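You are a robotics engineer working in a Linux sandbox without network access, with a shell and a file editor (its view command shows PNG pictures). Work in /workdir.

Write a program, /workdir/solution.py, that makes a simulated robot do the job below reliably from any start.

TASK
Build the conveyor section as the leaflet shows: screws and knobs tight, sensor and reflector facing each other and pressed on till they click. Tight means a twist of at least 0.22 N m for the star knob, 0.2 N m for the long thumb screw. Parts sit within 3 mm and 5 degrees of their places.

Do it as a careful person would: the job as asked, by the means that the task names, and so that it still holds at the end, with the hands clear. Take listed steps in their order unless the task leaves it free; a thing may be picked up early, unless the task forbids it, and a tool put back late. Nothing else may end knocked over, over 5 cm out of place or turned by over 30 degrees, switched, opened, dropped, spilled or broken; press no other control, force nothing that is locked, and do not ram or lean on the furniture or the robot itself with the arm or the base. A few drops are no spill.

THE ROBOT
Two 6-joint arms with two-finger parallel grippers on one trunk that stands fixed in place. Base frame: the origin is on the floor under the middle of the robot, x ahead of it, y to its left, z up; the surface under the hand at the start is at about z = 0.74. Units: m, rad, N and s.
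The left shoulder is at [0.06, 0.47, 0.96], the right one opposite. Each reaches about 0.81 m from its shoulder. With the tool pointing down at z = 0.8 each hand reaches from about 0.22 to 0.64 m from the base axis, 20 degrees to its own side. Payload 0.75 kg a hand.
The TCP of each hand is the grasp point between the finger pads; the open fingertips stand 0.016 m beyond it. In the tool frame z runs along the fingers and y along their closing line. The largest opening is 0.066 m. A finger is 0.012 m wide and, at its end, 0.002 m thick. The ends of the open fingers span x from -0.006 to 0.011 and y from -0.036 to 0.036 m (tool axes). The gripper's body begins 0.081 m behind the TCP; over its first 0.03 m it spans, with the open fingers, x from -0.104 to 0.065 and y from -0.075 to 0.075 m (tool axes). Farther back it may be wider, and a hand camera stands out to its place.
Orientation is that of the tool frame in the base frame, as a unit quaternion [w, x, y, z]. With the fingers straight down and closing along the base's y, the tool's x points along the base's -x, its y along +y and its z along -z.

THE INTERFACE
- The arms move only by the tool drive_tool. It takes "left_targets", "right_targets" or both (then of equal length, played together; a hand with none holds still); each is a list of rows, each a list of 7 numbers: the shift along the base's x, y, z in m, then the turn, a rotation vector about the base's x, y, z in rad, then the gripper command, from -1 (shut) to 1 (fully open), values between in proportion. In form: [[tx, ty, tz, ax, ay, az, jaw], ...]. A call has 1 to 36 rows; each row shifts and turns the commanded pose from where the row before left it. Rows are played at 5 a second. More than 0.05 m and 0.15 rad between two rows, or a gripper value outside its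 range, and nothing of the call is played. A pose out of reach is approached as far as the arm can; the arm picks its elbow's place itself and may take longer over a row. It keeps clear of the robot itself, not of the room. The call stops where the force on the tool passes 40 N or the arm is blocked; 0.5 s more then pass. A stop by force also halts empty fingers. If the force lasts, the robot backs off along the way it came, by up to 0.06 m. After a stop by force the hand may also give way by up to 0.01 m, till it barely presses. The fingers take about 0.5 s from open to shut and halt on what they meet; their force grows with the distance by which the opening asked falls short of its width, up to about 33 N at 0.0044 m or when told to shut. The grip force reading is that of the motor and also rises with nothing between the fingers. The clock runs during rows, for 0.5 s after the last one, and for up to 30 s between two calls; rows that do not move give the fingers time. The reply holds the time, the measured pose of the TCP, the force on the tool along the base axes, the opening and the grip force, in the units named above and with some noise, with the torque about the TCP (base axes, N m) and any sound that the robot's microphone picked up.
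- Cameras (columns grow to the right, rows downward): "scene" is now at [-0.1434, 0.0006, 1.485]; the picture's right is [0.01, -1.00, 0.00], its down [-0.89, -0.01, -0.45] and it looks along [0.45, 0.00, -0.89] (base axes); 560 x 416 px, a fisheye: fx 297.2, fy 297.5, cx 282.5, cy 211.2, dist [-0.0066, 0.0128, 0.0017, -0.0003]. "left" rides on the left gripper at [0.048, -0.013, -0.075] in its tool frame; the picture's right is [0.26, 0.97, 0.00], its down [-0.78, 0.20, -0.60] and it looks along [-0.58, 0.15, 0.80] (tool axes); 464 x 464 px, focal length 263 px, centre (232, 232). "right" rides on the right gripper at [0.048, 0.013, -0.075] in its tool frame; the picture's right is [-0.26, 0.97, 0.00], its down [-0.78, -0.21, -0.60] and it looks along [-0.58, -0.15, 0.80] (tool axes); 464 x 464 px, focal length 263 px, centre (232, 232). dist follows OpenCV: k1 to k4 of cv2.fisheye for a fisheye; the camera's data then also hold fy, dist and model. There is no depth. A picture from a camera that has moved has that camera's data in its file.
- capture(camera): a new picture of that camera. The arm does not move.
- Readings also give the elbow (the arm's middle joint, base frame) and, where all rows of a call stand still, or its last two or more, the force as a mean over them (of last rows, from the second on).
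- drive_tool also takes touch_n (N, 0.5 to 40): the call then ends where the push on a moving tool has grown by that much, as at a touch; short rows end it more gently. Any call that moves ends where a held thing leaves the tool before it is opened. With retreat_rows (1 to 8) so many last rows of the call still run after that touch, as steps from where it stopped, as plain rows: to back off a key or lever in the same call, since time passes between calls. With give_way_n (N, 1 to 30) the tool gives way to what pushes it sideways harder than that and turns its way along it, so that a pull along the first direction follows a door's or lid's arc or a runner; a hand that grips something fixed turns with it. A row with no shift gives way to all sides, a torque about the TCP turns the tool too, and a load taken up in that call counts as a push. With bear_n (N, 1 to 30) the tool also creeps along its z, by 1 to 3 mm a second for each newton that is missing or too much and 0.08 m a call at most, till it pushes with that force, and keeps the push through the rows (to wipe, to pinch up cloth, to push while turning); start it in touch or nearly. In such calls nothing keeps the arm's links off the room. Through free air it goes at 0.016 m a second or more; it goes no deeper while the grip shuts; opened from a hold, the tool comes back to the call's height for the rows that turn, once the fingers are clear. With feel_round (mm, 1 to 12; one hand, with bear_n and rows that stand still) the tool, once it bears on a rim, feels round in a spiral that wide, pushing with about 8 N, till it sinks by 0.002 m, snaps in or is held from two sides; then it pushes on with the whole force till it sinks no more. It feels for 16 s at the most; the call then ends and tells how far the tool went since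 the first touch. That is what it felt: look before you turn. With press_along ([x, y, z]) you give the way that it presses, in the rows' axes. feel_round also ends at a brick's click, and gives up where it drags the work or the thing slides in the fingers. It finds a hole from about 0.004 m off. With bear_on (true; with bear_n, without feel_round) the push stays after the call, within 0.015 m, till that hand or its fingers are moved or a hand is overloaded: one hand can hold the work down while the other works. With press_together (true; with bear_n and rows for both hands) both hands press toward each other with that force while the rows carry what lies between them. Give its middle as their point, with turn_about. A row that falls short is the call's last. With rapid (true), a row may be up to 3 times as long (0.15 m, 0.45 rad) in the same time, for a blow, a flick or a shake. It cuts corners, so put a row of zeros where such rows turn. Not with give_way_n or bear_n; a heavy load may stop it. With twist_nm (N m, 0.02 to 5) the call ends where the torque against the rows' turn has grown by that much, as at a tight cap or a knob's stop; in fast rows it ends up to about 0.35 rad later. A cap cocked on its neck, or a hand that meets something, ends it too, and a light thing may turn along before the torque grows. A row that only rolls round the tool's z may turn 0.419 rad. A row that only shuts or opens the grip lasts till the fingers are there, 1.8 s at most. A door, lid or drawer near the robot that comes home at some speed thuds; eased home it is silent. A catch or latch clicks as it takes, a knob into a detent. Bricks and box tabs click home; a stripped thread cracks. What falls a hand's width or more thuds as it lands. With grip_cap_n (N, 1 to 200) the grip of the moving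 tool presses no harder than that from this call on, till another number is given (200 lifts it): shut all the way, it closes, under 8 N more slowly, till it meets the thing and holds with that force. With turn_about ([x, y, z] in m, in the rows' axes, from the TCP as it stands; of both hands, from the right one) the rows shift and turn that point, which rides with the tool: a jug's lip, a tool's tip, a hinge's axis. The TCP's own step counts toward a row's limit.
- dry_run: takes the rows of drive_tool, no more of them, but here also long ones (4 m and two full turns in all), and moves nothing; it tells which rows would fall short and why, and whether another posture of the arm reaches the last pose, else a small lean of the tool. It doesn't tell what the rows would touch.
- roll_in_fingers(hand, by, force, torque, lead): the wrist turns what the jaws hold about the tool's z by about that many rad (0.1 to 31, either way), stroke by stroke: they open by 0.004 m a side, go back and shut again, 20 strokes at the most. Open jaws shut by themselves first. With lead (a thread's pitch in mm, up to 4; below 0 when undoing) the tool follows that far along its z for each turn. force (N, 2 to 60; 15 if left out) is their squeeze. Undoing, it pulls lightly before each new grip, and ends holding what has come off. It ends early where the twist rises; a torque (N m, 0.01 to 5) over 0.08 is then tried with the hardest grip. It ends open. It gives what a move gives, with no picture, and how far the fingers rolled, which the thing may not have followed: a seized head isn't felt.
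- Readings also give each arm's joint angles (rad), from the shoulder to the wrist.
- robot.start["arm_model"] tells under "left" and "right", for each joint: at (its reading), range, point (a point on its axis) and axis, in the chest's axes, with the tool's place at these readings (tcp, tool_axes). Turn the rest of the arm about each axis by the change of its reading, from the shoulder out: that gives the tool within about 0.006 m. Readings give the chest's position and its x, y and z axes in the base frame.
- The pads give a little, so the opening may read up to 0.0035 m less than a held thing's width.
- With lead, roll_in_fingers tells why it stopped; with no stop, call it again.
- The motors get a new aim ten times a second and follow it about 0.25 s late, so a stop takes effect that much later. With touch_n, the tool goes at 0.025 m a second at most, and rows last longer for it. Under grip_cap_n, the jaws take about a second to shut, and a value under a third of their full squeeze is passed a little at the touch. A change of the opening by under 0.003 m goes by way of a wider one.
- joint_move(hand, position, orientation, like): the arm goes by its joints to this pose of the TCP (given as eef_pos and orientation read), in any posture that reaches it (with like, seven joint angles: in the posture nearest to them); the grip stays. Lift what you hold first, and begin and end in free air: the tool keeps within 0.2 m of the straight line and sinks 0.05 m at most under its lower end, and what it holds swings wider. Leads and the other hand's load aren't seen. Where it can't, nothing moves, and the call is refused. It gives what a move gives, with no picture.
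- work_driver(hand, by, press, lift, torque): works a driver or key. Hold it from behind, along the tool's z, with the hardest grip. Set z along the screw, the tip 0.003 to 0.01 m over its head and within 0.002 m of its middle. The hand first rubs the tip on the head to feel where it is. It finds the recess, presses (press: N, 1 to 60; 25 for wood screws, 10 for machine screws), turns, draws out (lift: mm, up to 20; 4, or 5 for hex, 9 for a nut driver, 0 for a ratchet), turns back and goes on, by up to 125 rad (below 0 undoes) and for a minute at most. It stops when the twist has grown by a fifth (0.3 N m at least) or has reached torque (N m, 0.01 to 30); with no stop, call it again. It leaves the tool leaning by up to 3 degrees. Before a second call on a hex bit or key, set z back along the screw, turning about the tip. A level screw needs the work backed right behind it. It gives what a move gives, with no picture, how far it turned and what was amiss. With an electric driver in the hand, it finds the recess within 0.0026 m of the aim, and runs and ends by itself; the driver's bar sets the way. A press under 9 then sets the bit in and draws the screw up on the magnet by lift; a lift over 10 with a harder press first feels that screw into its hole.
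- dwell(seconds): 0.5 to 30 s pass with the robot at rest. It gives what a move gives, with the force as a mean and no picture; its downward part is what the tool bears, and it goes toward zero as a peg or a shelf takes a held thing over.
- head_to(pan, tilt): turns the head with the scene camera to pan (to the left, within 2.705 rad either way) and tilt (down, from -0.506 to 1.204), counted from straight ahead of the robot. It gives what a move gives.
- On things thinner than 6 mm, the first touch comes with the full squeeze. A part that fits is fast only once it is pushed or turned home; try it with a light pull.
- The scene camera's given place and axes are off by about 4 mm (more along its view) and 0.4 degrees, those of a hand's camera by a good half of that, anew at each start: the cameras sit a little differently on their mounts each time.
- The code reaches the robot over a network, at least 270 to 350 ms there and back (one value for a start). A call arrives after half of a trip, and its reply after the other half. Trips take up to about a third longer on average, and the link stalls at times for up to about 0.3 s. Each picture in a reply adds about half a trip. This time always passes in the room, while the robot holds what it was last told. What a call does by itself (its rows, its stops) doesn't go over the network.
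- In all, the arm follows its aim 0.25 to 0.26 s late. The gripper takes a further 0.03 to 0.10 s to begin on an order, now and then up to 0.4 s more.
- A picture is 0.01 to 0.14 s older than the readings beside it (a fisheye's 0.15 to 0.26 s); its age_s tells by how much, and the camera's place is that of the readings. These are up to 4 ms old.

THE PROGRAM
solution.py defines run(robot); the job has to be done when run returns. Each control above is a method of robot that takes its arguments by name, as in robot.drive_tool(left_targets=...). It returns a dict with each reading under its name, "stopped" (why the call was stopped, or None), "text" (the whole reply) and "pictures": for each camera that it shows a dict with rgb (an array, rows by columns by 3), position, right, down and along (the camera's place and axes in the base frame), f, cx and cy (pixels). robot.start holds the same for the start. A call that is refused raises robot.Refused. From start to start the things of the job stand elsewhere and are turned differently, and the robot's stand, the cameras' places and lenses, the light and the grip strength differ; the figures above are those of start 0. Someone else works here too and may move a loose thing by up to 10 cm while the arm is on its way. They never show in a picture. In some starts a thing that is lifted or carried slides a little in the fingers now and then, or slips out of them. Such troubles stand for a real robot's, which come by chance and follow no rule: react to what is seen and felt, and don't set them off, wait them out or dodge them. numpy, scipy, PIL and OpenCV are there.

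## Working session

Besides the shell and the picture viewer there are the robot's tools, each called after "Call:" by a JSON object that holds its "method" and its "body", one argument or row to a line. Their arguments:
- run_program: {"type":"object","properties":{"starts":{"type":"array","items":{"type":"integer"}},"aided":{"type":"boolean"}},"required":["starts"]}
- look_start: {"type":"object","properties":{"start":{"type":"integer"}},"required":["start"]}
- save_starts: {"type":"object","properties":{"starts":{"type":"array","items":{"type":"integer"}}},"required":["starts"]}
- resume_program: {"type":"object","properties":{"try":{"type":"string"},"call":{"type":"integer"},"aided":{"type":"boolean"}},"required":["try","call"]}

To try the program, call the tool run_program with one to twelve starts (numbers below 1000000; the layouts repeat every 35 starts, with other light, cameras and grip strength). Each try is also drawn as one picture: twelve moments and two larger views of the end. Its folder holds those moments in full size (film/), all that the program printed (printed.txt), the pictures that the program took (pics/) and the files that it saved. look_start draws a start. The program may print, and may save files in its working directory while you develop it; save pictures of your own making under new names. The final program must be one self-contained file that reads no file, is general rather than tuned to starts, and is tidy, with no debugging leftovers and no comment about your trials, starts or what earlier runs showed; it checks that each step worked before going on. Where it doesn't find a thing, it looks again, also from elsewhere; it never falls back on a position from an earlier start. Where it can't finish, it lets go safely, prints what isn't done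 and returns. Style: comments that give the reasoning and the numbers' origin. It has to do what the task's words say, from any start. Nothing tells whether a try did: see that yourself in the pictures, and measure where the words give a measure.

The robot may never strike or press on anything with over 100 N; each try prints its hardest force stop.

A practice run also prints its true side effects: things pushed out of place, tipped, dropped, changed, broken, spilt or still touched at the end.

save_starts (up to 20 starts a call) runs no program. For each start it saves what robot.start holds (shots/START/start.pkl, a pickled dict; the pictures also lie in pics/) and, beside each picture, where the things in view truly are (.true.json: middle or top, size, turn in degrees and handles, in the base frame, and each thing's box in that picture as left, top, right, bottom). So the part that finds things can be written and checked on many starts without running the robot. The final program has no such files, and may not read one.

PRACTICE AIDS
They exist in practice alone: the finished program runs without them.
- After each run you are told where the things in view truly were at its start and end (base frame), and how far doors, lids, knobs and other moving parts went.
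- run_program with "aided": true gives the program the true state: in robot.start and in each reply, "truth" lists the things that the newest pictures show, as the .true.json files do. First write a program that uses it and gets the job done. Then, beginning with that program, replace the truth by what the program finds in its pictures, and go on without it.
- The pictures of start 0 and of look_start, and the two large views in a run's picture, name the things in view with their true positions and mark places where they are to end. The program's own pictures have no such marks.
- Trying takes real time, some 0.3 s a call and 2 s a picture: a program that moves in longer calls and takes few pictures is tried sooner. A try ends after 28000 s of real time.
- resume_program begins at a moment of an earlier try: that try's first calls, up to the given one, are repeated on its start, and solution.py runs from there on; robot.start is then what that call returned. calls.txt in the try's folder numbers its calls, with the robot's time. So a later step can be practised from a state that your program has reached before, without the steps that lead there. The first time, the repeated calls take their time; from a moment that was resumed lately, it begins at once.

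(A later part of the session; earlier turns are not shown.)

```bash
cd /workdir; cat src/p1_math.py src/p2_vision.py
```

```text
import math
from functools import cached_property, lru_cache

import cv2
import numpy as np
from scipy.spatial.transform import Rotation

MM = 0.001
DEG = math.pi / 180
TABLE = 0.74  # height of the bench, from the robot's description
EX, EY, EZ = np.eye(3)


# ---------------------------------------------------------------- geometry
# Poses are 4 x 4 matrices in the base frame unless their name says otherwise.

def rot(vector):
    return Rotation.from_rotvec(vector).as_matrix()


def rotvec(matrix):
    return Rotation.from_matrix(matrix).as_rotvec()


def pose(R=np.eye(3), p=(0, 0, 0)):
    T = np.eye(4)
    T[:3, :3], T[:3, 3] = R, p
    return T


def flat(x, y, yaw=0.0, z=TABLE):
    return pose(rot(EZ * yaw), (x, y, z))


def at(x=0, y=0, z=0, R=np.eye(3)):
    """A pose given in millimetres."""
    return pose(R, np.array([x, y, z]) * MM)


def inv(T):
    return pose(T[:3, :3].T, -T[:3, :3].T @ T[:3, 3])


def carry(T, points):
    return np.asarray(points) @ T[:3, :3].T + T[:3, 3]


def shifted(T, step):
    return pose(T[:3, :3], T[:3, 3] + step)


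def nudged(T, d):
    """T shifted by d[:3] and turned about its own origin by d[3:], both in base axes."""
    return pose(rot(d[3:]) @ T[:3, :3], T[:3, 3] + d[:3])


def gap(A, B):
    """The nudge that takes B to A."""
    return np.r_[A[:3, 3] - B[:3, 3], rotvec(A[:3, :3] @ B[:3, :3].T)]


def norm(v):
    return float(np.linalg.norm(v))


def unit(v):
    v = np.asarray(v, float)
    return v / np.maximum(np.linalg.norm(v, axis=-1, keepdims=True), 1e-12)


def heading(T):
    return math.atan2(T[1, 0], T[0, 0])


def wrap(angle):
    return (angle + math.pi) % (2 * math.pi) - math.pi


def angle_between(a, b):
    return math.acos(np.clip(unit(a) @ unit(b), -1, 1))


# ---------------------------------------------------------------- arm kinematics
# Link lengths and joint ranges are those of robot.start["arm_model"]. Joint angles
# here are six, and all count the same way round on both arms.

SIGN = {"left": 1, "right": -1}
UPPER_ARM, ELBOW_OFFSET, FOREARM, HAND = 0.3, 0.0595, 0.3, 0.1997
JOINT_LOW = np.array([-3.05, -1.81, 0.04, -3.05, -1.83, -3.05])
JOINT_HIGH = np.array([3.05, 1.22, 3.10, 3.05, 2.19, 3.05])
DOWN = np.diag([-1.0, 1.0, -1.0])


def forward(shoulder, q):
    """The tool's pose at joint angles q, and its Jacobian."""
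    links = ((2, (0, 0, 0)), (1, (ELBOW_OFFSET, 0, UPPER_ARM)), (1, (0, 0, FOREARM)),
             (2, (0, 0, 0)), (1, (0, 0, 0)), (2, (0, 0, HAND)))
    R, p, points, axes = np.eye(3), shoulder, [], []
    for angle, (axis, link) in zip(q, links):
        points.append(p)
        axes.append(R[:, axis])
        c, s = math.cos(angle), math.sin(angle)
        R = R @ ([[c, -s, 0], [s, c, 0], [0, 0, 1]] if axis == 2 else [[c, 0, s], [0, 1, 0], [-s, 0, c]])
        p = p + R @ link
    return pose(R, p), np.vstack([np.cross(axes, p - np.array(points)).T, np.transpose(axes)])


def inverse(shoulder, T):
    """Joint angles for a tool pose with the elbow up; past its reach the arm is left nearly straight."""
    w = T[:3, 3] - HAND * T[:3, 2] - shoulder
    upper, offset = math.hypot(ELBOW_OFFSET, UPPER_ARM), math.atan2(ELBOW_OFFSET, UPPER_ARM)
    bend = math.acos(np.clip((w @ w - upper ** 2 - FOREARM ** 2) / (2 * upper * FOREARM), -1, 0.998))
    swing = math.atan2(w[1], w[0])
    pitch = (math.atan2(math.hypot(w[0], w[1]), w[2]) - offset
             - math.atan2(FOREARM * math.sin(bend), upper + FOREARM * math.cos(bend)))
    W = (rot(EZ * swing) @ rot(EY * (pitch + bend + offset))).T @ T[:3, :3]
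    return np.array([swing, pitch, bend + offset, math.atan2(W[1, 2], W[0, 2]),
                     math.acos(np.clip(W[2, 2], -1, 1)), math.atan2(W[2, 1], -W[2, 0])])


# ---------------------------------------------------------------- pictures and outlines

class Shape:
    """A thing's outline for edge matching, and the solids that can hide it. Sizes go in as mm."""

    def __init__(self, spacing):
        self.spacing = spacing
        self.points, self.tangents = np.zeros((0, 3)), np.zeros((0, 3))
        self.boxes, self.rods = [], []

    def path(self, *corners):
        for a, b in zip(np.array(corners[:-1], float), np.array(corners[1:], float)):
            count = max(1, round(norm(b - a) / self.spacing))
            along = (np.arange(count)[:, None] + 0.5) / count
            self.points = np.vstack([self.points, (a + (b - a) * along) * MM])
            self.tangents = np.vstack([self.tangents, np.tile(unit(b - a), (count, 1))])

    def ring(self, centre, radius, axis=2):
        count = max(10, round(2 * math.pi * radius / self.spacing))
        turn = np.arange(count + 1) * 2 * math.pi / count
        circle = np.c_[np.cos(turn), np.sin(turn), 0 * turn] * radius / math.cos(math.pi / count)
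        for a, b in zip(np.roll(circle, axis + 1, 1)[:-1] + centre, np.roll(circle, axis + 1, 1)[1:] + centre):
            self.points = np.vstack([self.points, (a + b) / 2 * MM])
            self.tangents = np.vstack([self.tangents, unit(b - a)])

    def box(self, a, b, edges=False):
        low, high = np.minimum(a, b), np.maximum(a, b)
        self.boxes.append((low * MM, high * MM))
        if edges:
            around = [(low[0], low[1]), (high[0], low[1]), (high[0], high[1]), (low[0], high[1])]
            for z in (low[2], high[2]):
                self.path(*[(*c, z) for c in around + around[:1]])
            for c in around:
                self.path((*c, low[2]), (*c, high[2]))

    def rod(self, start, length, radius, axis=2, rims=(), outline=True):
        """A cylinder along one of the thing's axes; rims names the ends (0, 1) that show as edges."""
        count = max(2, round(length / self.spacing)) if outline else 0
        self.rods.append((np.array(start) * MM, length * MM, radius * MM, axis, count))
        for end in rims:
            self.ring(np.array(start) + np.eye(3)[axis] * length * end, radius, axis)

    def outline(self, eye):
        """Edge points with their tangents; a cylinder's two side lines depend on the eye's place."""
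        points, tangents = [self.points], [self.tangents]
        for start, length, radius, axis, count in self.rods:
            along = np.eye(3)[axis]
            out = eye - start - along * (eye - start)[axis]
            cos = min(radius / max(norm(out), 1e-9), 1.0)
            line = start + np.outer((np.arange(count) + 0.5) / max(count, 1) * length, along)
            for side in (-1, 1):
                sideways = side * math.sqrt(1 - cos ** 2) * np.cross(along, unit(out))
                points.append(line + radius * (cos * unit(out) + sideways))
                tangents.append(np.tile(along, (count, 1)))
        return np.vstack(points), np.vstack(tangents)

    def hides(self, points, eye, grow=-0.4 * MM):
        """Which points have one of the solids between them and the eye."""
        ray = eye - points
        ray = np.where(np.abs(ray) < 1e-9, 1e-9, ray)
        hidden = np.zeros(len(points), bool)
        if self.boxes:
            low, high = np.array(self.boxes).transpose(1, 0, 2)
            t0 = (low - grow - points[:, None]) / ray[:, None]
            t1 = (high + grow - points[:, None]) / ray[:, None]
            hidden |= (np.minimum(t0, t1).max(2).clip(0) < np.maximum(t0, t1).min(2).clip(None, 1)).any(1)
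        for start, length, radius, axis, _ in self.rods:
            o, d = np.roll(points - start, -axis - 1, 1), np.roll(ray, -axis - 1, 1)
            a, b = (d[:, :2] ** 2).sum(1), (o[:, :2] * d[:, :2]).sum(1)
            root = np.sqrt((b ** 2 - a * ((o[:, :2] ** 2).sum(1) - (radius + grow) ** 2)).clip(0))
            t0, t1 = (-grow - o[:, 2]) / d[:, 2], (length + grow - o[:, 2]) / d[:, 2]
            enter = np.maximum((-b - root) / a, np.minimum(t0, t1)).clip(0)
            hidden |= enter < np.minimum((-b + root) / a, np.maximum(t0, t1)).clip(None, 1)
        return hidden

    def distance(self, points):
        """Each point's distance from the solids; 0 inside them."""
        nearest = np.full(len(points), np.inf)
        if self.boxes:
            low, high = np.array(self.boxes).transpose(1, 0, 2)
            outside = np.maximum(low - points[:, None], points[:, None] - high).clip(0)
            nearest = np.sqrt((outside ** 2).sum(2).min(1))
        for start, length, radius, axis, _ in self.rods:
            o = np.roll(points - start, -axis - 1, 1)
            nearest = np.minimum(nearest, np.hypot((np.hypot(o[:, 0], o[:, 1]) - radius).clip(0),
                                                   np.maximum(-o[:, 2], o[:, 2] - length).clip(0)))
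        return nearest

    @cached_property
    def bounds(self):
        corners = np.vstack([self.points] + [np.array(box) for box in self.boxes])
        return corners.min(0), corners.max(0)

    @cached_property
    def middle(self):
        return sum(self.bounds) / 2

    @cached_property
    def skin(self):
        """A thinned set of surface points, for collision checks."""
        points = np.vstack([self.outline(self.middle + eye)[0] for eye in np.eye(3)])
        return points[np.unique(np.round(points / 0.008), axis=0, return_index=True)[1]]


class View:
    """One picture with its camera's pose T (columns: right, down, along)."""

    EDGE = 0.02  # the slope of sqrt(brightness) per pixel at which an edge counts half

    def __init__(self, picture):
        self.rgb = np.asarray(picture["rgb"])
        self.focal = np.array([picture["f"], picture.get("fy", picture["f"])])
        self.centre = np.array([picture["cx"], picture["cy"]]) - 0.5
        self.fisheye = picture.get("dist")
        u, _, v = np.linalg.svd(np.c_[picture["right"], picture["down"], picture["along"]])
        self.T = pose(u @ v, picture["position"])
        self.blind = np.zeros(self.rgb.shape[:2], np.uint8)  # pixels that the fingers cover
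        self.screens = []  # (shape, pose) of things known to stand in the view
        # Scaled to a like brightness, and the root evens out the grain of dark and bright parts.
        level = np.percentile(self.rgb[::4, ::4].max(2), 75)
        smooth = cv2.GaussianBlur(np.sqrt(self.rgb.astype(np.float32) * (0.6 / max(level, 30)) + 0.01), (0, 0), 0.7)
        self.gx = cv2.Sobel(smooth, -1, 1, 0, scale=1 / 8)
        self.gy = cv2.Sobel(smooth, -1, 0, 1, scale=1 / 8)
        self.maps = None

    def pixels(self, points):
        P = carry(inv(self.T), points)
        if self.fisheye is None:
            return P[..., :2] / np.maximum(P[..., 2:], 1e-3) * self.focal + self.centre
        radius = np.maximum(np.linalg.norm(P[..., :2], axis=-1, keepdims=True), 1e-9)
        angle = np.arctan2(radius, P[..., 2:])
        bent = angle * np.polyval([*self.fisheye[::-1], 1], angle ** 2)
        return P[..., :2] / radius * bent * self.focal + self.centre

    def sees(self, pixels):
        i = np.round(pixels).astype(int)
        ok = (i >= 2).all(-1) & (i < np.array(self.blind.shape[::-1]) - 2).all(-1)
        ok[ok] = self.blind[i[ok][:, 1], i[ok][:, 0]] == 0
        return ok

    def normals(self, points, tangents):
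        along = unit(self.pixels(points + 1e-4 * tangents) - self.pixels(points))
        return np.stack([-along[..., 1], along[..., 0]], -1)

    def edges(self, shape, T):
        """The visible edge points of a shape at pose T, and their tangents."""
        eye = carry(inv(T), self.T[:3, 3])
        local, tangents = shape.outline(eye)
        points = carry(T, local)
        keep = np.flatnonzero(self.sees(self.pixels(points)))
        keep = keep[~shape.hides(local[keep], eye)]
        for other, where in self.screens:
            if other is not shape or norm(where[:3, 3] - T[:3, 3]) > 0.015:
                back = inv(where)
                keep = keep[~other.hides(carry(back, points[keep]), carry(back, self.T[:3, 3]), grow=0.5 * MM)]
        return points[keep], tangents[keep] @ T[:3, :3].T

    def match(self, pixels, normals, reach):
        """For each point the offset along its normal to the likeliest parallel edge, and that edge's weight."""
        steps = np.arange(-reach - 1, reach + 1.01, 0.5)
        along = np.c_[normals[:, 1], -normals[:, 0]]
        gx = gy = 0
        for k in (-1.2, 0, 1.2):
            where = ((pixels + k * along)[:, None] + normals[:, None] * steps[:, None]).astype(np.float32)
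            gx = gx + cv2.remap(self.gx, where, None, cv2.INTER_LINEAR) / 3
            gy = gy + cv2.remap(self.gy, where, None, cv2.INTER_LINEAR) / 3
        across, beside = (np.linalg.norm(gx * d[:, 0, None, None] + gy * d[:, 1, None, None], axis=2)
                          for d in (normals, along))
        g = (across - beside).clip(0)
        mid = g[:, 1:-1]
        weight = mid ** 2 / (mid ** 2 + self.EDGE ** 2) * (mid > g[:, :-2]) * (mid >= g[:, 2:])
        k = np.argmax(weight * np.exp(-0.5 * (steps[1:-1] / (0.6 * reach)) ** 2), 1)
        row = np.arange(len(pixels))
        a, b, c = g[row, k], g[row, k + 1], g[row, k + 2]
        peak = 0.25 * (a - c) / np.minimum(a - 2 * b + c, -1e-9)
        return steps[k + 1] + peak * (weight[row, k] > 0), weight[row, k]

    def agreement(self, points, tangents):
        """Mean edge strength under each of several outlines (first axis); quick and blurred, for searching."""
        if self.maps is None:
            self.maps = []
            for turn in np.arange(8) * math.pi / 8:
                c, s = math.cos(turn), math.sin(turn)
                g = (np.linalg.norm(self.gx * c + self.gy * s, axis=2)
                     - 1.5 * np.linalg.norm(self.gy * c - self.gx * s, axis=2)).clip(0)
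                self.maps.append(cv2.GaussianBlur(g * g / (g * g + self.EDGE ** 2), (0, 0), 1.6))
            self.maps = np.array(self.maps)
        middle = len(points) // 2
        normals = self.normals(points[middle], tangents)
        bins = np.round(np.arctan2(normals[:, 1], normals[:, 0]) / (math.pi / 8)).astype(int) % 8
        pixels = self.pixels(points)
        seen = self.sees(pixels)
        i = np.round(pixels).astype(int) * seen[..., None]
        return np.where(seen, self.maps[bins, i[..., 1], i[..., 0]], 0.08).mean(1)


class Fit:
    """A pose found by edge matching. score is the share of the outline that met an edge,
    count the number of visible outline points, and sureness the inverse covariance of a nudge."""

    def __init__(self, T, score=0.0, count=0, sureness=np.zeros((6, 6))):
        self.T, self.score, self.count, self.sureness = T, score, count, sureness


def spread(shift_mm, turn_deg, axes=np.eye(3)):
    """Inverse covariance of a nudge with these deviations along and about the given axes."""
    W = np.zeros((6, 6))
    W[:3, :3] = axes @ np.diag(1 / (np.ones(3) * shift_mm * MM) ** 2) @ axes.T
    W[3:, 3:] = axes @ np.diag(1 / (np.ones(3) * turn_deg * DEG) ** 2) @ axes.T
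    return W


def robust_step(J, offsets, weights, reach, prior, pull):
    """Weighted least squares that discounts stray matches. Neighbouring points err alike,
    so each counts as if it were only good to the search reach."""
    step = np.zeros(J.shape[1])
    for _ in range(4):
        w = weights / (1 + ((offsets - J @ step) / (0.4 * reach)) ** 2) / reach ** 2
        step = np.linalg.solve((J.T * w) @ J + prior, (J.T * w) @ offsets + prior @ pull)
    score = np.mean(weights * np.exp(-0.5 * ((offsets - J @ step) / 0.8) ** 2))
    return step, float(score), (J.T * w) @ J


def fit(view, shape, T, prior, expected=None, reaches=(6, 4, 3, 2, 1.5, 1.5)):
    """Pulls a shape from pose T onto the picture's edges, held to the expected pose by the prior."""
    expected = T if expected is None else expected
    for reach in reaches:
        points, tangents = view.edges(shape, T)
        if len(points) < 12:
            return Fit(T)
        pixels, normals = view.pixels(points), view.normals(points, tangents)
        offsets, weights = view.match(pixels, normals, reach)
        J = np.stack([((view.pixels(points + 1e-5 * e) - pixels) * normals).sum(1) / 1e-5 for e in np.eye(3)], 1)
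        J = np.c_[J, np.cross(points - T[:3, 3], J)]
        step, score, sureness = robust_step(J, offsets, weights, reach, prior, gap(expected, T))
        T = nudged(T, step)
    return Fit(T, score, len(points), sureness)


def search(view, shape, T, span, turns, keep=4):
    """The likeliest poses among T slid up to span over the table and turned about the vertical."""
    step = 2.5 * norm(T[:3, 3] - view.T[:3, 3]) / view.focal[0]  # the edge maps are that many pixels wide
    grid = np.arange(-math.ceil(span / step), math.ceil(span / step) + 1) * step
    slides = np.array([(x, y, 0) for x in grid for y in grid])
    middle = carry(T, shape.middle)
    found = []
    for turn in turns:
        turned = pose(rot(EZ * turn), middle) @ shifted(T, -middle)
        points, tangents = view.edges(shape, turned)
        if len(points) >= 12:
            some = slice(None, None, 1 + len(points) // 160)
            scores = view.agreement(points[some] + slides[:, None], tangents[some])
            for _ in range(keep):
                k = np.argmax(scores)
                found.append((scores[k], turn, slides[k], shifted(turned, slides[k])))
                scores[np.linalg.norm(slides - slides[k], axis=1) < 2.5 * step] = -1
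    size = np.ptp(shape.points, axis=0).max() / 2
    chosen = []
    for _, turn, slide, where in sorted(found, key=lambda f: -f[0]):
        if len(chosen) < keep and all(norm(slide - s) + abs(wrap(turn - t)) * size > 2.4 * step for t, s, _ in chosen):
            chosen.append((turn, slide, where))
    return [where for _, _, where in chosen]


def search_aim(view, shape, T, keep=6):
    """The likeliest poses if the camera is aimed up to 7 degrees otherwise than it reads."""
    points, tangents = view.edges(shape, T)
    if len(points) < 12:
        return []
    some, eye = slice(None, None, 1 + len(points) // 250), view.T[:3, 3]
    grid = np.arange(-32, 33, 2.5) / view.focal[0]
    turns = np.array([(a, b, c * DEG) for a in grid for b in grid for c in (-6, -4, -2, 0, 2, 4, 6)])
    Rs = rot(turns @ view.T[:3, :3].T)
    scores = view.agreement(np.einsum("kij,nj->kni", Rs, points[some] - eye) + eye, tangents[some])
    found = []
    for _ in range(keep):
        k = np.argmax(scores)
        found.append(pose(Rs[k], eye - Rs[k] @ eye) @ T)
        scores[np.linalg.norm((turns - turns[k])[:, :2], axis=1) < 7 / view.focal[0]] = -1
    return found
```

```bash
cd /workdir; cat src/p3_parts.py src/p4_robot.py
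```

```text
# ---------------------------------------------------------------- the parts
# Sizes (mm) were measured by fitting these outlines to close hand-camera pictures.

SLOTS = [-148 + 50 * k for k in range(6)]  # along the frame, whose x points to the end plate
WALL_Y, WALL_TOP, AXLE_Z = 77, 56, 45.3
GUIDE_PIN, STUD, SENSOR_PIN = -123, -23, 77
STUD_TOP, SENSOR_PIN_TOP = 88, 90
PLATE_TOP, HOLE_X, HOLE_Y = 42, 157, 36


def frame_shape():
    s = Shape(5)
    for m in (-1, 1):
        inner, outer, back = m * 65.8, m * 88, m * 80  # a wall's two faces, and the back of its slots
        s.box((-173, inner, 7.5), (173, outer, 41.3))
        s.box((-173, back, 39), (127, outer, WALL_TOP))
        s.path((173, outer, 7.5), (-173, outer, 7.5), (-173, outer, WALL_TOP), (127, outer, WALL_TOP),
               (127, outer, 41.3), (173, outer, 41.3), (173, outer, 7.5))
        s.path((127, inner, 7.5), (-173, inner, 7.5), (-173, inner, WALL_TOP), (-173, outer, WALL_TOP))
        s.path((127, inner, 41.3), (127, inner, WALL_TOP), (127, outer, WALL_TOP))
        ends = [-173] + [x + e * 7.5 for x in SLOTS for e in (-1, 1)] + [127]
        for a, b in zip(ends[::2], ends[1::2]):
            s.path((a, inner, WALL_TOP), (b, inner, WALL_TOP))
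            s.box((a, inner, 39), (b, outer, WALL_TOP))
            s.box((max(a - 2.8, -173), inner, 39), (min(b + 2.8, 127), outer, 52))
        for x in SLOTS:
            s.path((x - 7.5, back, WALL_TOP), (x + 7.5, back, WALL_TOP))
            s.path((x - 4.7, inner, 41.3), (x + 4.7, inner, 41.3))
            for e in (-1, 1):
                s.path((x + e * 7.5, back, WALL_TOP), (x + e * 7.5, inner, WALL_TOP),
                       (x + e * 4.7, inner, 52), (x + e * 4.7, inner, 41.3))
                s.path((x + e * 4.7, inner, 52), (x + e * 4.7, back, 52))
        for x, top, radius in ((GUIDE_PIN, 76.5, 3.75), (STUD, STUD_TOP, 3.6), (SENSOR_PIN, SENSOR_PIN_TOP, 3.75)):
            s.rod((x, m * WALL_Y, WALL_TOP), top - WALL_TOP - 0.8, radius)
            s.ring((x, m * WALL_Y, top - 0.5), radius - 0.3)
        s.ring((HOLE_X, m * HOLE_Y, PLATE_TOP), 4)
    for x in (-155, -23):  # cross members
        s.box((x - 12, -66, 9), (x + 12, 66, 25.5))
        for e in (-12, 12):
            for z in (9, 25.5):
                s.path((x + e, -66, z), (x + e, 66, z))
    s.box((127, -67, 9), (173, 67, PLATE_TOP))
    s.path((127, -66, PLATE_TOP), (127, 66, PLATE_TOP))
    s.path((173, -88, PLATE_TOP), (173, 88, PLATE_TOP))
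    return s


def roller_shape(half=61, radius=14, axle=3.6, end=78):
    s = Shape(3)
    s.rod((-half, 0, 0), 2 * half, radius, axis=0, rims=(0, 1))
    s.rod((-end, 0, 0), end - half, axle, axis=0, rims=(0,))
    s.rod((half, 0, 0), end - half, axle, axis=0, rims=(1,))
    return s


def rail_shape(half=146, width=11, height=22, hole=4.5):
    s = Shape(4)
    s.box((-half, -width, 0), (half, width, height), edges=True)
    for x in (-100, 0, 100):
        s.ring((x, 0, height), hole)
    return s


def stop_shape(front=-22, wall=-14, back=14, base=8, half=55.8, top=44, hole=4.3, pad=-26, low=15, high=39, side=51):
    """The end stop, with its origin under the middle between its holes and its bumper toward -x."""
    s = Shape(3)
    profile = [(front, 0), (front, top), (wall, top), (wall, base), (back, base), (back, 0)]
    s.box((front, -half, 0), (wall, half, top))
    s.box((front, -half, 0), (back, half, base))
    s.box((pad, -side, low), (front + 1, side, high))
    for m in (-1, 1):
        s.path(*[(x, m * half, z) for x, z in profile + profile[:1]])
        s.ring((0, m * HOLE_Y, base), hole)
    for x, z in profile:
        s.path((x, -half, z), (x, half, z))
    s.path((pad, -side, high), (pad, -side, low), (pad, side, low), (pad, side, high))
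    return s


def screw_shape(thread=16, neck=57, length=71, core=3.8, shank=6.9, head=12.6):
    """The thumb screw, standing on its tip."""
    s = Shape(2)
    s.rod((0, 0, 0), thread, core, rims=(0,))
    s.rod((0, 0, thread), neck - thread, shank, rims=(0,))
    s.rod((0, 0, neck), length - neck, head, rims=(0, 1))
    return s


def knob_shape(hub=8.5, under=15.6, rim=23, mean=16.8, lobe=2.3, top=25, eye=5.5):
    """The star knob, with one of its five lobes toward x."""
    s = Shape(2)
    s.rod((0, 0, 0), under, hub, rims=(0,))
    turn = np.linspace(0, 2 * math.pi, 51)
    star = (mean + lobe * np.cos(5 * turn))[:, None] * np.c_[np.cos(turn), np.sin(turn)]
    for z in (under, rim):
        s.path(*[(x, y, z) for x, y in star])
    s.rod((0, 0, under), rim - under, mean - lobe - 0.3, outline=False)
    for k in range(5):
        s.rod((*(mean + lobe - 6) * unit(star[10 * k]), under), rim - under, 5.9, outline=False)
    s.ring((0, 0, top), eye)
    return s


def eye_shape(socket=10, under=14, half=9.7, wide=11.5, top=39.4, tip=8.8, tail=-6.1, wing=7.4):
    """The light sensor or its reflector, facing x like the white arrow on its top."""
    s = Shape(2)
    s.rod((0, 0, 0), under, socket, rims=(0,))
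    s.box((-half, -wide, under), (half, wide, top), edges=True)
    s.path((tip, 0, top), (tail, wing, top), (tail, -wing, top), (tip, 0, top))
    return s


FRAME = frame_shape()
PAD = np.array([3, 0, 10]) * MM  # the middle of the finger pads in the tool frame


class Kind:
    """A kind of part: how it looks, lies and is gripped.

    rest: its pose when it lies on the table at x = y = yaw = 0.
    turns: how many like poses it has in a full turn on the table.
    grips: (point between the pads in mm, yaw of the tool in degrees, width in mm, cost), in the part's axes.
    leans: the tool's allowed leans about its closing line, in degrees from the part's -z."""

    def __init__(self, name, shape, rest, turns, grips, leans):
        self.name, self.shape, self.rest, self.turns = name, shape, rest, turns
        self.grasps = []  # (the tool's pose in the part's frame, width, cost)
        for point, yaw, width, cost in grips:
            for lean in leans:
                R = rot(EZ * yaw * DEG) @ DOWN @ rot(EY * lean * DEG)
                self.grasps.append((pose(R, np.array(point) * MM - R @ PAD), width * MM, cost))

    def lying(self, x, y, yaw):
        """Its pose on the table with its middle over x, y."""
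        T = flat(0, 0, yaw) @ self.rest
        return shifted(T, np.r_[[x, y] - carry(T, self.shape.middle)[:2], 0])


LEANS = range(-42, 43, 6)
ROLLER = Kind("roller", roller_shape(), at(z=14), 2, [((0, 0, 0), yaw, 28, 0) for yaw in (0, 180)], LEANS)
RAIL = Kind("guide rail", rail_shape(), at(), 2,
            [((x, 0, 14), yaw, 22, abs(x) / 100) for yaw in (0, 180) for x in (-40, -20, 0, 20, 40)], LEANS)
STOP = Kind("end stop", stop_shape(), at(), 1, [((-20, 0, 33), yaw, 12, 0) for yaw in (90, 270)], LEANS)
# The screw lies on its head's rim and its tip. It is gripped by the head with the camera on the tip's side.
SCREW = Kind("thumb screw", screw_shape(), at(z=3.5, R=rot(EY * 82 * DEG)), 1, [((0, 0, 64), 180, 25, 0)],
             range(-106, -39, 6))
KNOB = Kind("star knob", knob_shape(), at(), 5, [((0, 0, 19.5), yaw, 35, 0) for yaw in range(0, 360, 36)], LEANS)
EYE_GRIPS = [((0, 0, 30), yaw, 24, 0) for yaw in (0, 180)] + [((0, 0, 34), yaw, 21, 0.3) for yaw in (90, 270)]
SENSOR = Kind("light sensor", eye_shape(), at(), 1, EYE_GRIPS, LEANS)
REFLECTOR = Kind("reflector", SENSOR.shape, at(), 1, EYE_GRIPS, LEANS)


class Thing:
    """Something on the bench. seat is its pose on the frame, once it is fitted there."""

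    def __init__(self, kind, T):
        self.kind, self.shape, self.T, self.seat = kind, kind.shape, T, None

    @property
    def centre(self):
        return carry(self.T, self.shape.middle)


# ---------------------------------------------------------------- the arms

OPEN = 0.066
PLANAR = [0, 1, 5]  # the parts of a nudge that keep a thing flat on the table
UNEXPLAINED = np.linalg.inv(spread(0.4, (0.25, 0.25, 0.1)))  # what is left of a frame sighting after calibration


class Trouble(Exception):
    """A step has failed; its caller tries again or reports it."""


def finger_lines(width):
    """The straight edges of both fingers in the tool frame, fitted to hand-camera pictures at six openings."""
    s = Shape(3)
    for m in (-1, 1):
        y = width / MM / 2 + 0.12
        s.path((8.3, m * y, 15.9), (-1.9, m * y, 15.9), (-25.3, m * (y + 6.4), -50))
        s.path((8.3, m * (y + 1), 15.9), (15.25, m * (y + 17.5), -20))
    return s


def finger_solids(width):
    """Corner points (tool frame) of each finger's wedge and of the block that carries it."""
    wedge = [(8.3, 0, 15.9), (-1.9, 0, 15.9), (8.3, 1, 15.9), (-30, 7.7, -63), (21, 31, -50), (21, 5, -50), (-30, 40, -63)]
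    block = [(x, y, z) for y in (6, 48) for x, z in ((20, -41), (28, -47), (33, -54), (33, -60), (20, -66), (-12, -70))]
    return [(np.array(corners) * MM + (0, width / 2, 0)) * (1, m, 1) for m in (-1, 1) for corners in (wedge, block)]


class Arm:
    """One arm. Its joints read a few degrees off, sag and stick; this class takes and gives true poses."""

    def __init__(self, rig, side):
        self.rig, self.side = rig, side
        self.offset = np.zeros(6)  # true joint angles less their readings
        m = SIGN[side]
        self.told_shoulder = np.array([0.06, 0.47 * m, 0.96])
        self.shoulder = self.told_shoulder.copy()  # where it must be for the true joint angles to fit
        self.told_mount = at(47.7, -12.67 * m, -75.25, rot(EZ * (90 - 14.866 * m) * DEG) @ rot(EX * -36.664 * DEG))
        self.mount = self.told_mount  # the camera's true pose in the tool frame
        self.mount_score = 0.4
        self.aim = None  # the joint angles that the commanded pose stands for
        self.jaw = 1.0
        self.held = None  # the pose of a held part in the tool frame
        self.trim = np.zeros((6, 2))  # per joint: corrections to the modelled sag and friction
        self.trim_spread = np.tile(np.diag([4e-3, 2e-3]) ** 2, (6, 1, 1))

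    # -- what is read

    def reading(self, name):
        return np.array(self.rig.last[f"{self.side}_{name}"], float)

    def told_joints(self):
        """Joint readings, sharpened with the TCP reading, which has one more decimal."""
        m = -SIGN[self.side]
        q = self.reading("joint angles")[[0, 1, 3, 4, 5, 6]] * (m, 1, 1, m, 1, m)
        T, J = forward(self.told_shoulder, q)
        w, x, y, z = self.reading("orientation")
        told = pose(Rotation.from_quat([x, y, z, w]).as_matrix(), self.reading("eef_pos"))
        scale = np.repeat([1 / 5e-5, 1 / 6e-4], 3)
        A = np.vstack([J * scale[:, None], np.eye(6) / 4e-4])
        return q + np.linalg.lstsq(A, np.r_[gap(told, T) * scale, np.zeros(6)], rcond=None)[0]

    def joints(self):
        return self.told_joints() + self.offset

    def tool(self):
        return forward(self.shoulder, self.joints())[0]

    def stretch(self, T):
        """Distance from shoulder to wrist; the straight arm has 0.606 m."""
        return norm(T[:3, 3] - HAND * T[:3, 2] - self.shoulder)

    def azimuth(self, point):
        return math.atan2(point[1] - self.shoulder[1], point[0] - self.shoulder[0])

    def width(self):
        return float(self.reading("gripper_width"))

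    def look(self):
        view = View(self.rig.robot.capture(camera=self.side)["pictures"][self.side])
        view.told_joints = inverse(self.told_shoulder, view.T @ inv(self.told_mount))
        view.side, view.width = self.side, self.width()
        self.place_view(view)
        for solid in finger_solids(view.width):
            corners = view.pixels(carry(view.tool, solid)).clip(-2000, 2500)
            cv2.fillConvexPoly(view.blind, cv2.convexHull(corners.astype(np.int32)), 1)
        view.blind = cv2.dilate(view.blind, np.ones((7, 7), np.uint8))
        return view

    def place_view(self, view):
        view.tool = forward(self.shoulder, view.told_joints + self.offset)[0]
        view.T = view.tool @ self.mount

    def find_mount(self, view):
        """Finds how the camera sits on the hand from where the fingers appear in its picture."""
        lines, blind = finger_lines(view.width), view.blind
        view.blind, view.T = np.zeros_like(blind), self.told_mount
        grid = np.arange(-3, 3.1, 0.75) * MM
        slides = np.array([(x, y, z) for x in grid for y in grid for z in grid[::2] * 1.3])
        best = slides[np.argmax(view.agreement(lines.points + slides[:, None], lines.tangents))]
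        eye = self.told_mount[:3, 3]
        lines.points = lines.points - eye  # so that the fit turns about the camera
        found = fit(view, lines, pose(p=eye + best), spread(1.7, 0.2), pose(p=eye), (5, 3, 2, 1.5, 1.0, 1.0))
        if found.score > self.mount_score:
            self.mount, self.mount_score = inv(found.T @ pose(p=-eye)) @ self.told_mount, found.score
        view.blind = blind
        self.place_view(view)

    # -- moving

    def lag(self, q, way):
        """How far the aim must lie beyond q for the joints to get there going this way (-1 to 1 each).
        Sag and friction are from slow to-and-fro moves at three reaches."""
        T = forward(self.shoulder, q)[0]
        out = norm((T[:3, 3] - 0.12 * T[:3, 2] - self.shoulder)[:2])
        sag = np.array([0, -0.041 * out, -0.0085, 0, 0, 0])
        friction = np.array([0.002 + 0.007 * out, 0.029 * out, 0.0085, 0.0015, 0.001, 0.0035])
        return sag + self.trim[:, 0] + way * (friction + self.trim[:, 1])

    def learn_lag(self, before, way):
        """A Kalman step on the trims from where the joints came to rest in free air."""
        q = self.told_joints()
        way = np.where(np.abs(q - before) > 0.002, np.where(np.abs(way) == 1, way, np.sign(q - before)), way)
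        surprise = self.aim - q - self.lag(q + self.offset, way)
        self.trim_spread += np.diag([0.7e-3, 0.2e-3]) ** 2
        for j in np.flatnonzero(np.abs(way) == 1):
            h = np.array([1, way[j]])
            gain = self.trim_spread[j] @ h / (h @ self.trim_spread[j] @ h + 0.003 ** 2)
            self.trim[j] += gain * np.clip(surprise[j], -0.02, 0.02)
            self.trim_spread[j] -= np.outer(gain, h @ self.trim_spread[j])

    def reset_aim(self, q=None):
        """In free air: makes the commanded pose known again, by a joint move to about where the arm is."""
        q = self.joints() if q is None else q
        self.aim = q - self.offset + self.lag(q, 0)
        T = forward(self.told_shoulder, self.aim)[0]
        x, y, z, w = Rotation.from_matrix(T[:3, :3]).as_quat()
        m = -SIGN[self.side]
        like = np.insert(self.aim * (m, 1, 1, m, 1, m), 2, 0)
        self.rig.call("joint_move", hand=self.side, position=T[:3, 3].tolist(), orientation=[w, x, y, z],
                      like=like.tolist())

    def rows(self, path):
        """Rows that lead through these true joint angles, with sag and friction allowed for."""
        rows, last, way = [], self.joints(), np.zeros(6)
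        for q in path:
            # A joint that need not move is aimed at the middle of its friction, where it stays put.
            moving = np.abs(q - last) > 0.0012
            way = np.where(moving, np.sign(q - last), way)
            last = np.where(moving, q, last)
            aim = q - self.offset + self.lag(q, way)
            step = gap(forward(self.told_shoulder, aim)[0], forward(self.told_shoulder, self.aim)[0])
            count = math.ceil(max(norm(step[:3]) / 0.049, norm(step[3:]) / 0.147, 1))
            rows += [[*(step / count).tolist(), self.jaw]] * count
            self.aim = aim
        return rows, way

    def play(self, rows, **options):
        """Plays rows and tells why they were stopped, if they were."""
        for k in range(0, len(rows), 36):
            stopped = self.rig.call("drive_tool", **{self.side + "_targets": rows[k:k + 36]}, **options)["stopped"]
            if stopped:
                self.aim = self.told_joints()
                return stopped
        return None

    def follow(self, path, free=True, **options):
        before = self.told_joints()
        rows, way = self.rows(path)
        stopped = self.play(rows, **options)
        if free and not stopped:
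            self.learn_lag(before, way)
        return stopped

    def line(self, start, goal, speed):
        """Joint angles along a straight line of the tool, easing in and out."""
        d = gap(goal, start)
        count = math.ceil(max(norm(d[:3]) / (speed * 0.2), norm(d[3:]) / 0.1, 1))
        return [inverse(self.shoulder, nudged(start, d * s)) for s in ease(count)]

    def move(self, goal, speed=0.12, **options):
        return self.follow(self.line(self.tool(), goal, speed), **options)

    def settle(self, goal, within=0.8 * MM, tries=4):
        """Corrects a short way until the TCP reads close to the goal."""
        for _ in range(tries):
            error = gap(goal, self.tool())
            if norm(error[:3]) < within and norm(error[3:]) < 0.5 * DEG:
                break
            self.move(goal)

    def travel(self, goal, height):
        """Up to a clear height, across by the joints (which cannot leave their ranges), and down."""
        start = self.tool()
        over = [shifted(T, EZ * max(height - T[2, 3], 0)) for T in (start, goal)]
        path = self.line(start, over[0], 0.15) if over[0][2, 3] - start[2, 3] > 0.003 else []
        a, b = (inverse(self.shoulder, T) for T in over)
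        count = math.ceil(max(norm(over[1][:3, 3] - over[0][:3, 3]) / 0.04, np.abs(b - a).max() / 0.125, 1))
        for s in ease(count):
            q = a + (b - a) * s
            T = forward(self.shoulder, q)[0]
            short = over[0][2, 3] * (1 - s) + over[1][2, 3] * s - T[2, 3]
            path.append(inverse(self.shoulder, shifted(T, EZ * short)) if short > 0 else q)
        if over[1][2, 3] - goal[2, 3] > 0.003:
            path += self.line(over[1], goal, 0.15)
        stopped = self.follow(path)
        if stopped:
            raise Trouble(f"the {self.side} arm was stopped on its way ({stopped})")

    def grip(self, width, **options):
        self.jaw = float(np.clip(2 * width / OPEN - 1, -1, 1))
        self.play([[0] * 6 + [self.jaw]], **options)
        return self.width()


def ease(count):
    """Shares of a move at the end of each row: full rows in the middle, shorter ones at both ends."""
    steps = np.ones(count) if count < 3 else np.r_[0.5, np.ones(count - 1), 0.4, 0.1]
    return np.cumsum(steps) / steps.sum()


class Rig:
    """Both arms, and a least-squares estimate of their errors from all sightings of the frame.
    Each arm has nine unknowns (six joint offsets and its shoulder's place); the frame has three
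    for each spell in which it stood still."""

    def __init__(self, robot):
        self.robot, self.last = robot, robot.start
        self.arms = {side: Arm(self, side) for side in SIGN}
        self.spells, self.sightings = [], []
        self.doubt = None

    def call(self, name, **arguments):
        self.last = getattr(self.robot, name)(**arguments)
        return self.last

    @property
    def frame(self):
        return self.spells[-1]["pose"]

    def frame_moved(self, shift, turn, to=None):
        """Begins a new spell: the frame is now within these deviations of the given pose, or of its last."""
        self.spells.append(dict(pose=self.frame if to is None else to, expected=to,
                                weight=np.diag(np.array([shift, shift, turn]) ** -2)))
        self.solve()

    def effects(self, arm, told_joints, spell):
        """The camera's pose, and how the unknowns nudge the frame as seen by it against its estimate."""
        tool, J = forward(arm.shoulder, told_joints + arm.offset)
        lever = np.eye(6)
        lever[:3, 3:] = np.cross(np.eye(3), self.spells[spell]["pose"][:3, 3] - tool[:3, 3]).T
        H, k = np.zeros((6, 18 + 3 * len(self.spells))), 9 * (arm.side == "right")
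        H[:, k:k + 9] = np.c_[lever @ J, np.eye(6, 3)]
        H[PLANAR, 18 + 3 * spell + np.arange(3)] = -1
        return tool @ arm.mount, H

    def frame_prior(self, view):
        H = self.effects(self.arms[view.side], view.told_joints, len(self.spells) - 1)[1]
        return np.linalg.inv(H @ self.doubt @ H.T + UNEXPLAINED)

    def absorb(self, view, found):
        weight = found.sureness @ np.linalg.inv(np.eye(6) + UNEXPLAINED @ found.sureness)
        self.sightings.append((self.arms[view.side], view.told_joints, len(self.spells) - 1,
                               inv(view.T) @ found.T, weight))
        self.solve()
        self.arms[view.side].place_view(view)

    def solve(self):
        unknowns = np.eye(18 + 3 * len(self.spells))
        for _ in range(4):
            terms = []  # (residual, its derivative by the unknowns, weight)
            for k, arm in zip((0, 9), self.arms.values()):
                # Seen in practice: the wrist joints read off by degrees, the others by under one,
                # and in front of the shoulder the TCP still lies within a few millimetres of its reading.
                terms.append((arm.offset, unknowns[k:k + 6], np.diag((np.array([1, 0.6, 0.7, 3, 3, 3]) * DEG) ** -2)))
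                ahead = pose(DOWN, (0.45, arm.told_shoulder[1], 0.8))
                T, J = forward(arm.shoulder, inverse(arm.told_shoulder, ahead) + arm.offset)
                terms.append((gap(T, ahead)[:3], np.c_[J[:3], np.eye(3)] @ unknowns[k:k + 9], np.eye(3) / 0.005 ** 2))
            for k, spell in enumerate(self.spells):
                H, expected = unknowns[18 + 3 * k:21 + 3 * k], spell["expected"]
                if expected is None:
                    H, expected = H - unknowns[15 + 3 * k:18 + 3 * k], self.spells[k - 1]["pose"]
                terms.append((gap(spell["pose"], expected)[PLANAR], H, spell["weight"]))
            for arm, told_joints, k, seen, weight in self.sightings:
                camera, H = self.effects(arm, told_joints, k)
                terms.append((gap(camera @ seen, self.spells[k]["pose"]), H, weight))
            self.doubt = np.linalg.inv(sum(H.T @ W @ H for _, H, W in terms))
            step = -self.doubt @ sum(H.T @ W @ r for r, H, W in terms)
            for k, arm in zip((0, 9), self.arms.values()):
                arm.offset, arm.shoulder = arm.offset + step[k:k + 6], arm.shoulder + step[k + 6:k + 9]
            for spell, (x, y, turn) in zip(self.spells, step[18:].reshape(-1, 3)):
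                spell["pose"] = nudged(spell["pose"], np.array([x, y, 0, 0, 0, turn]))
            if np.abs(step).max() < 2e-4:
                break
```

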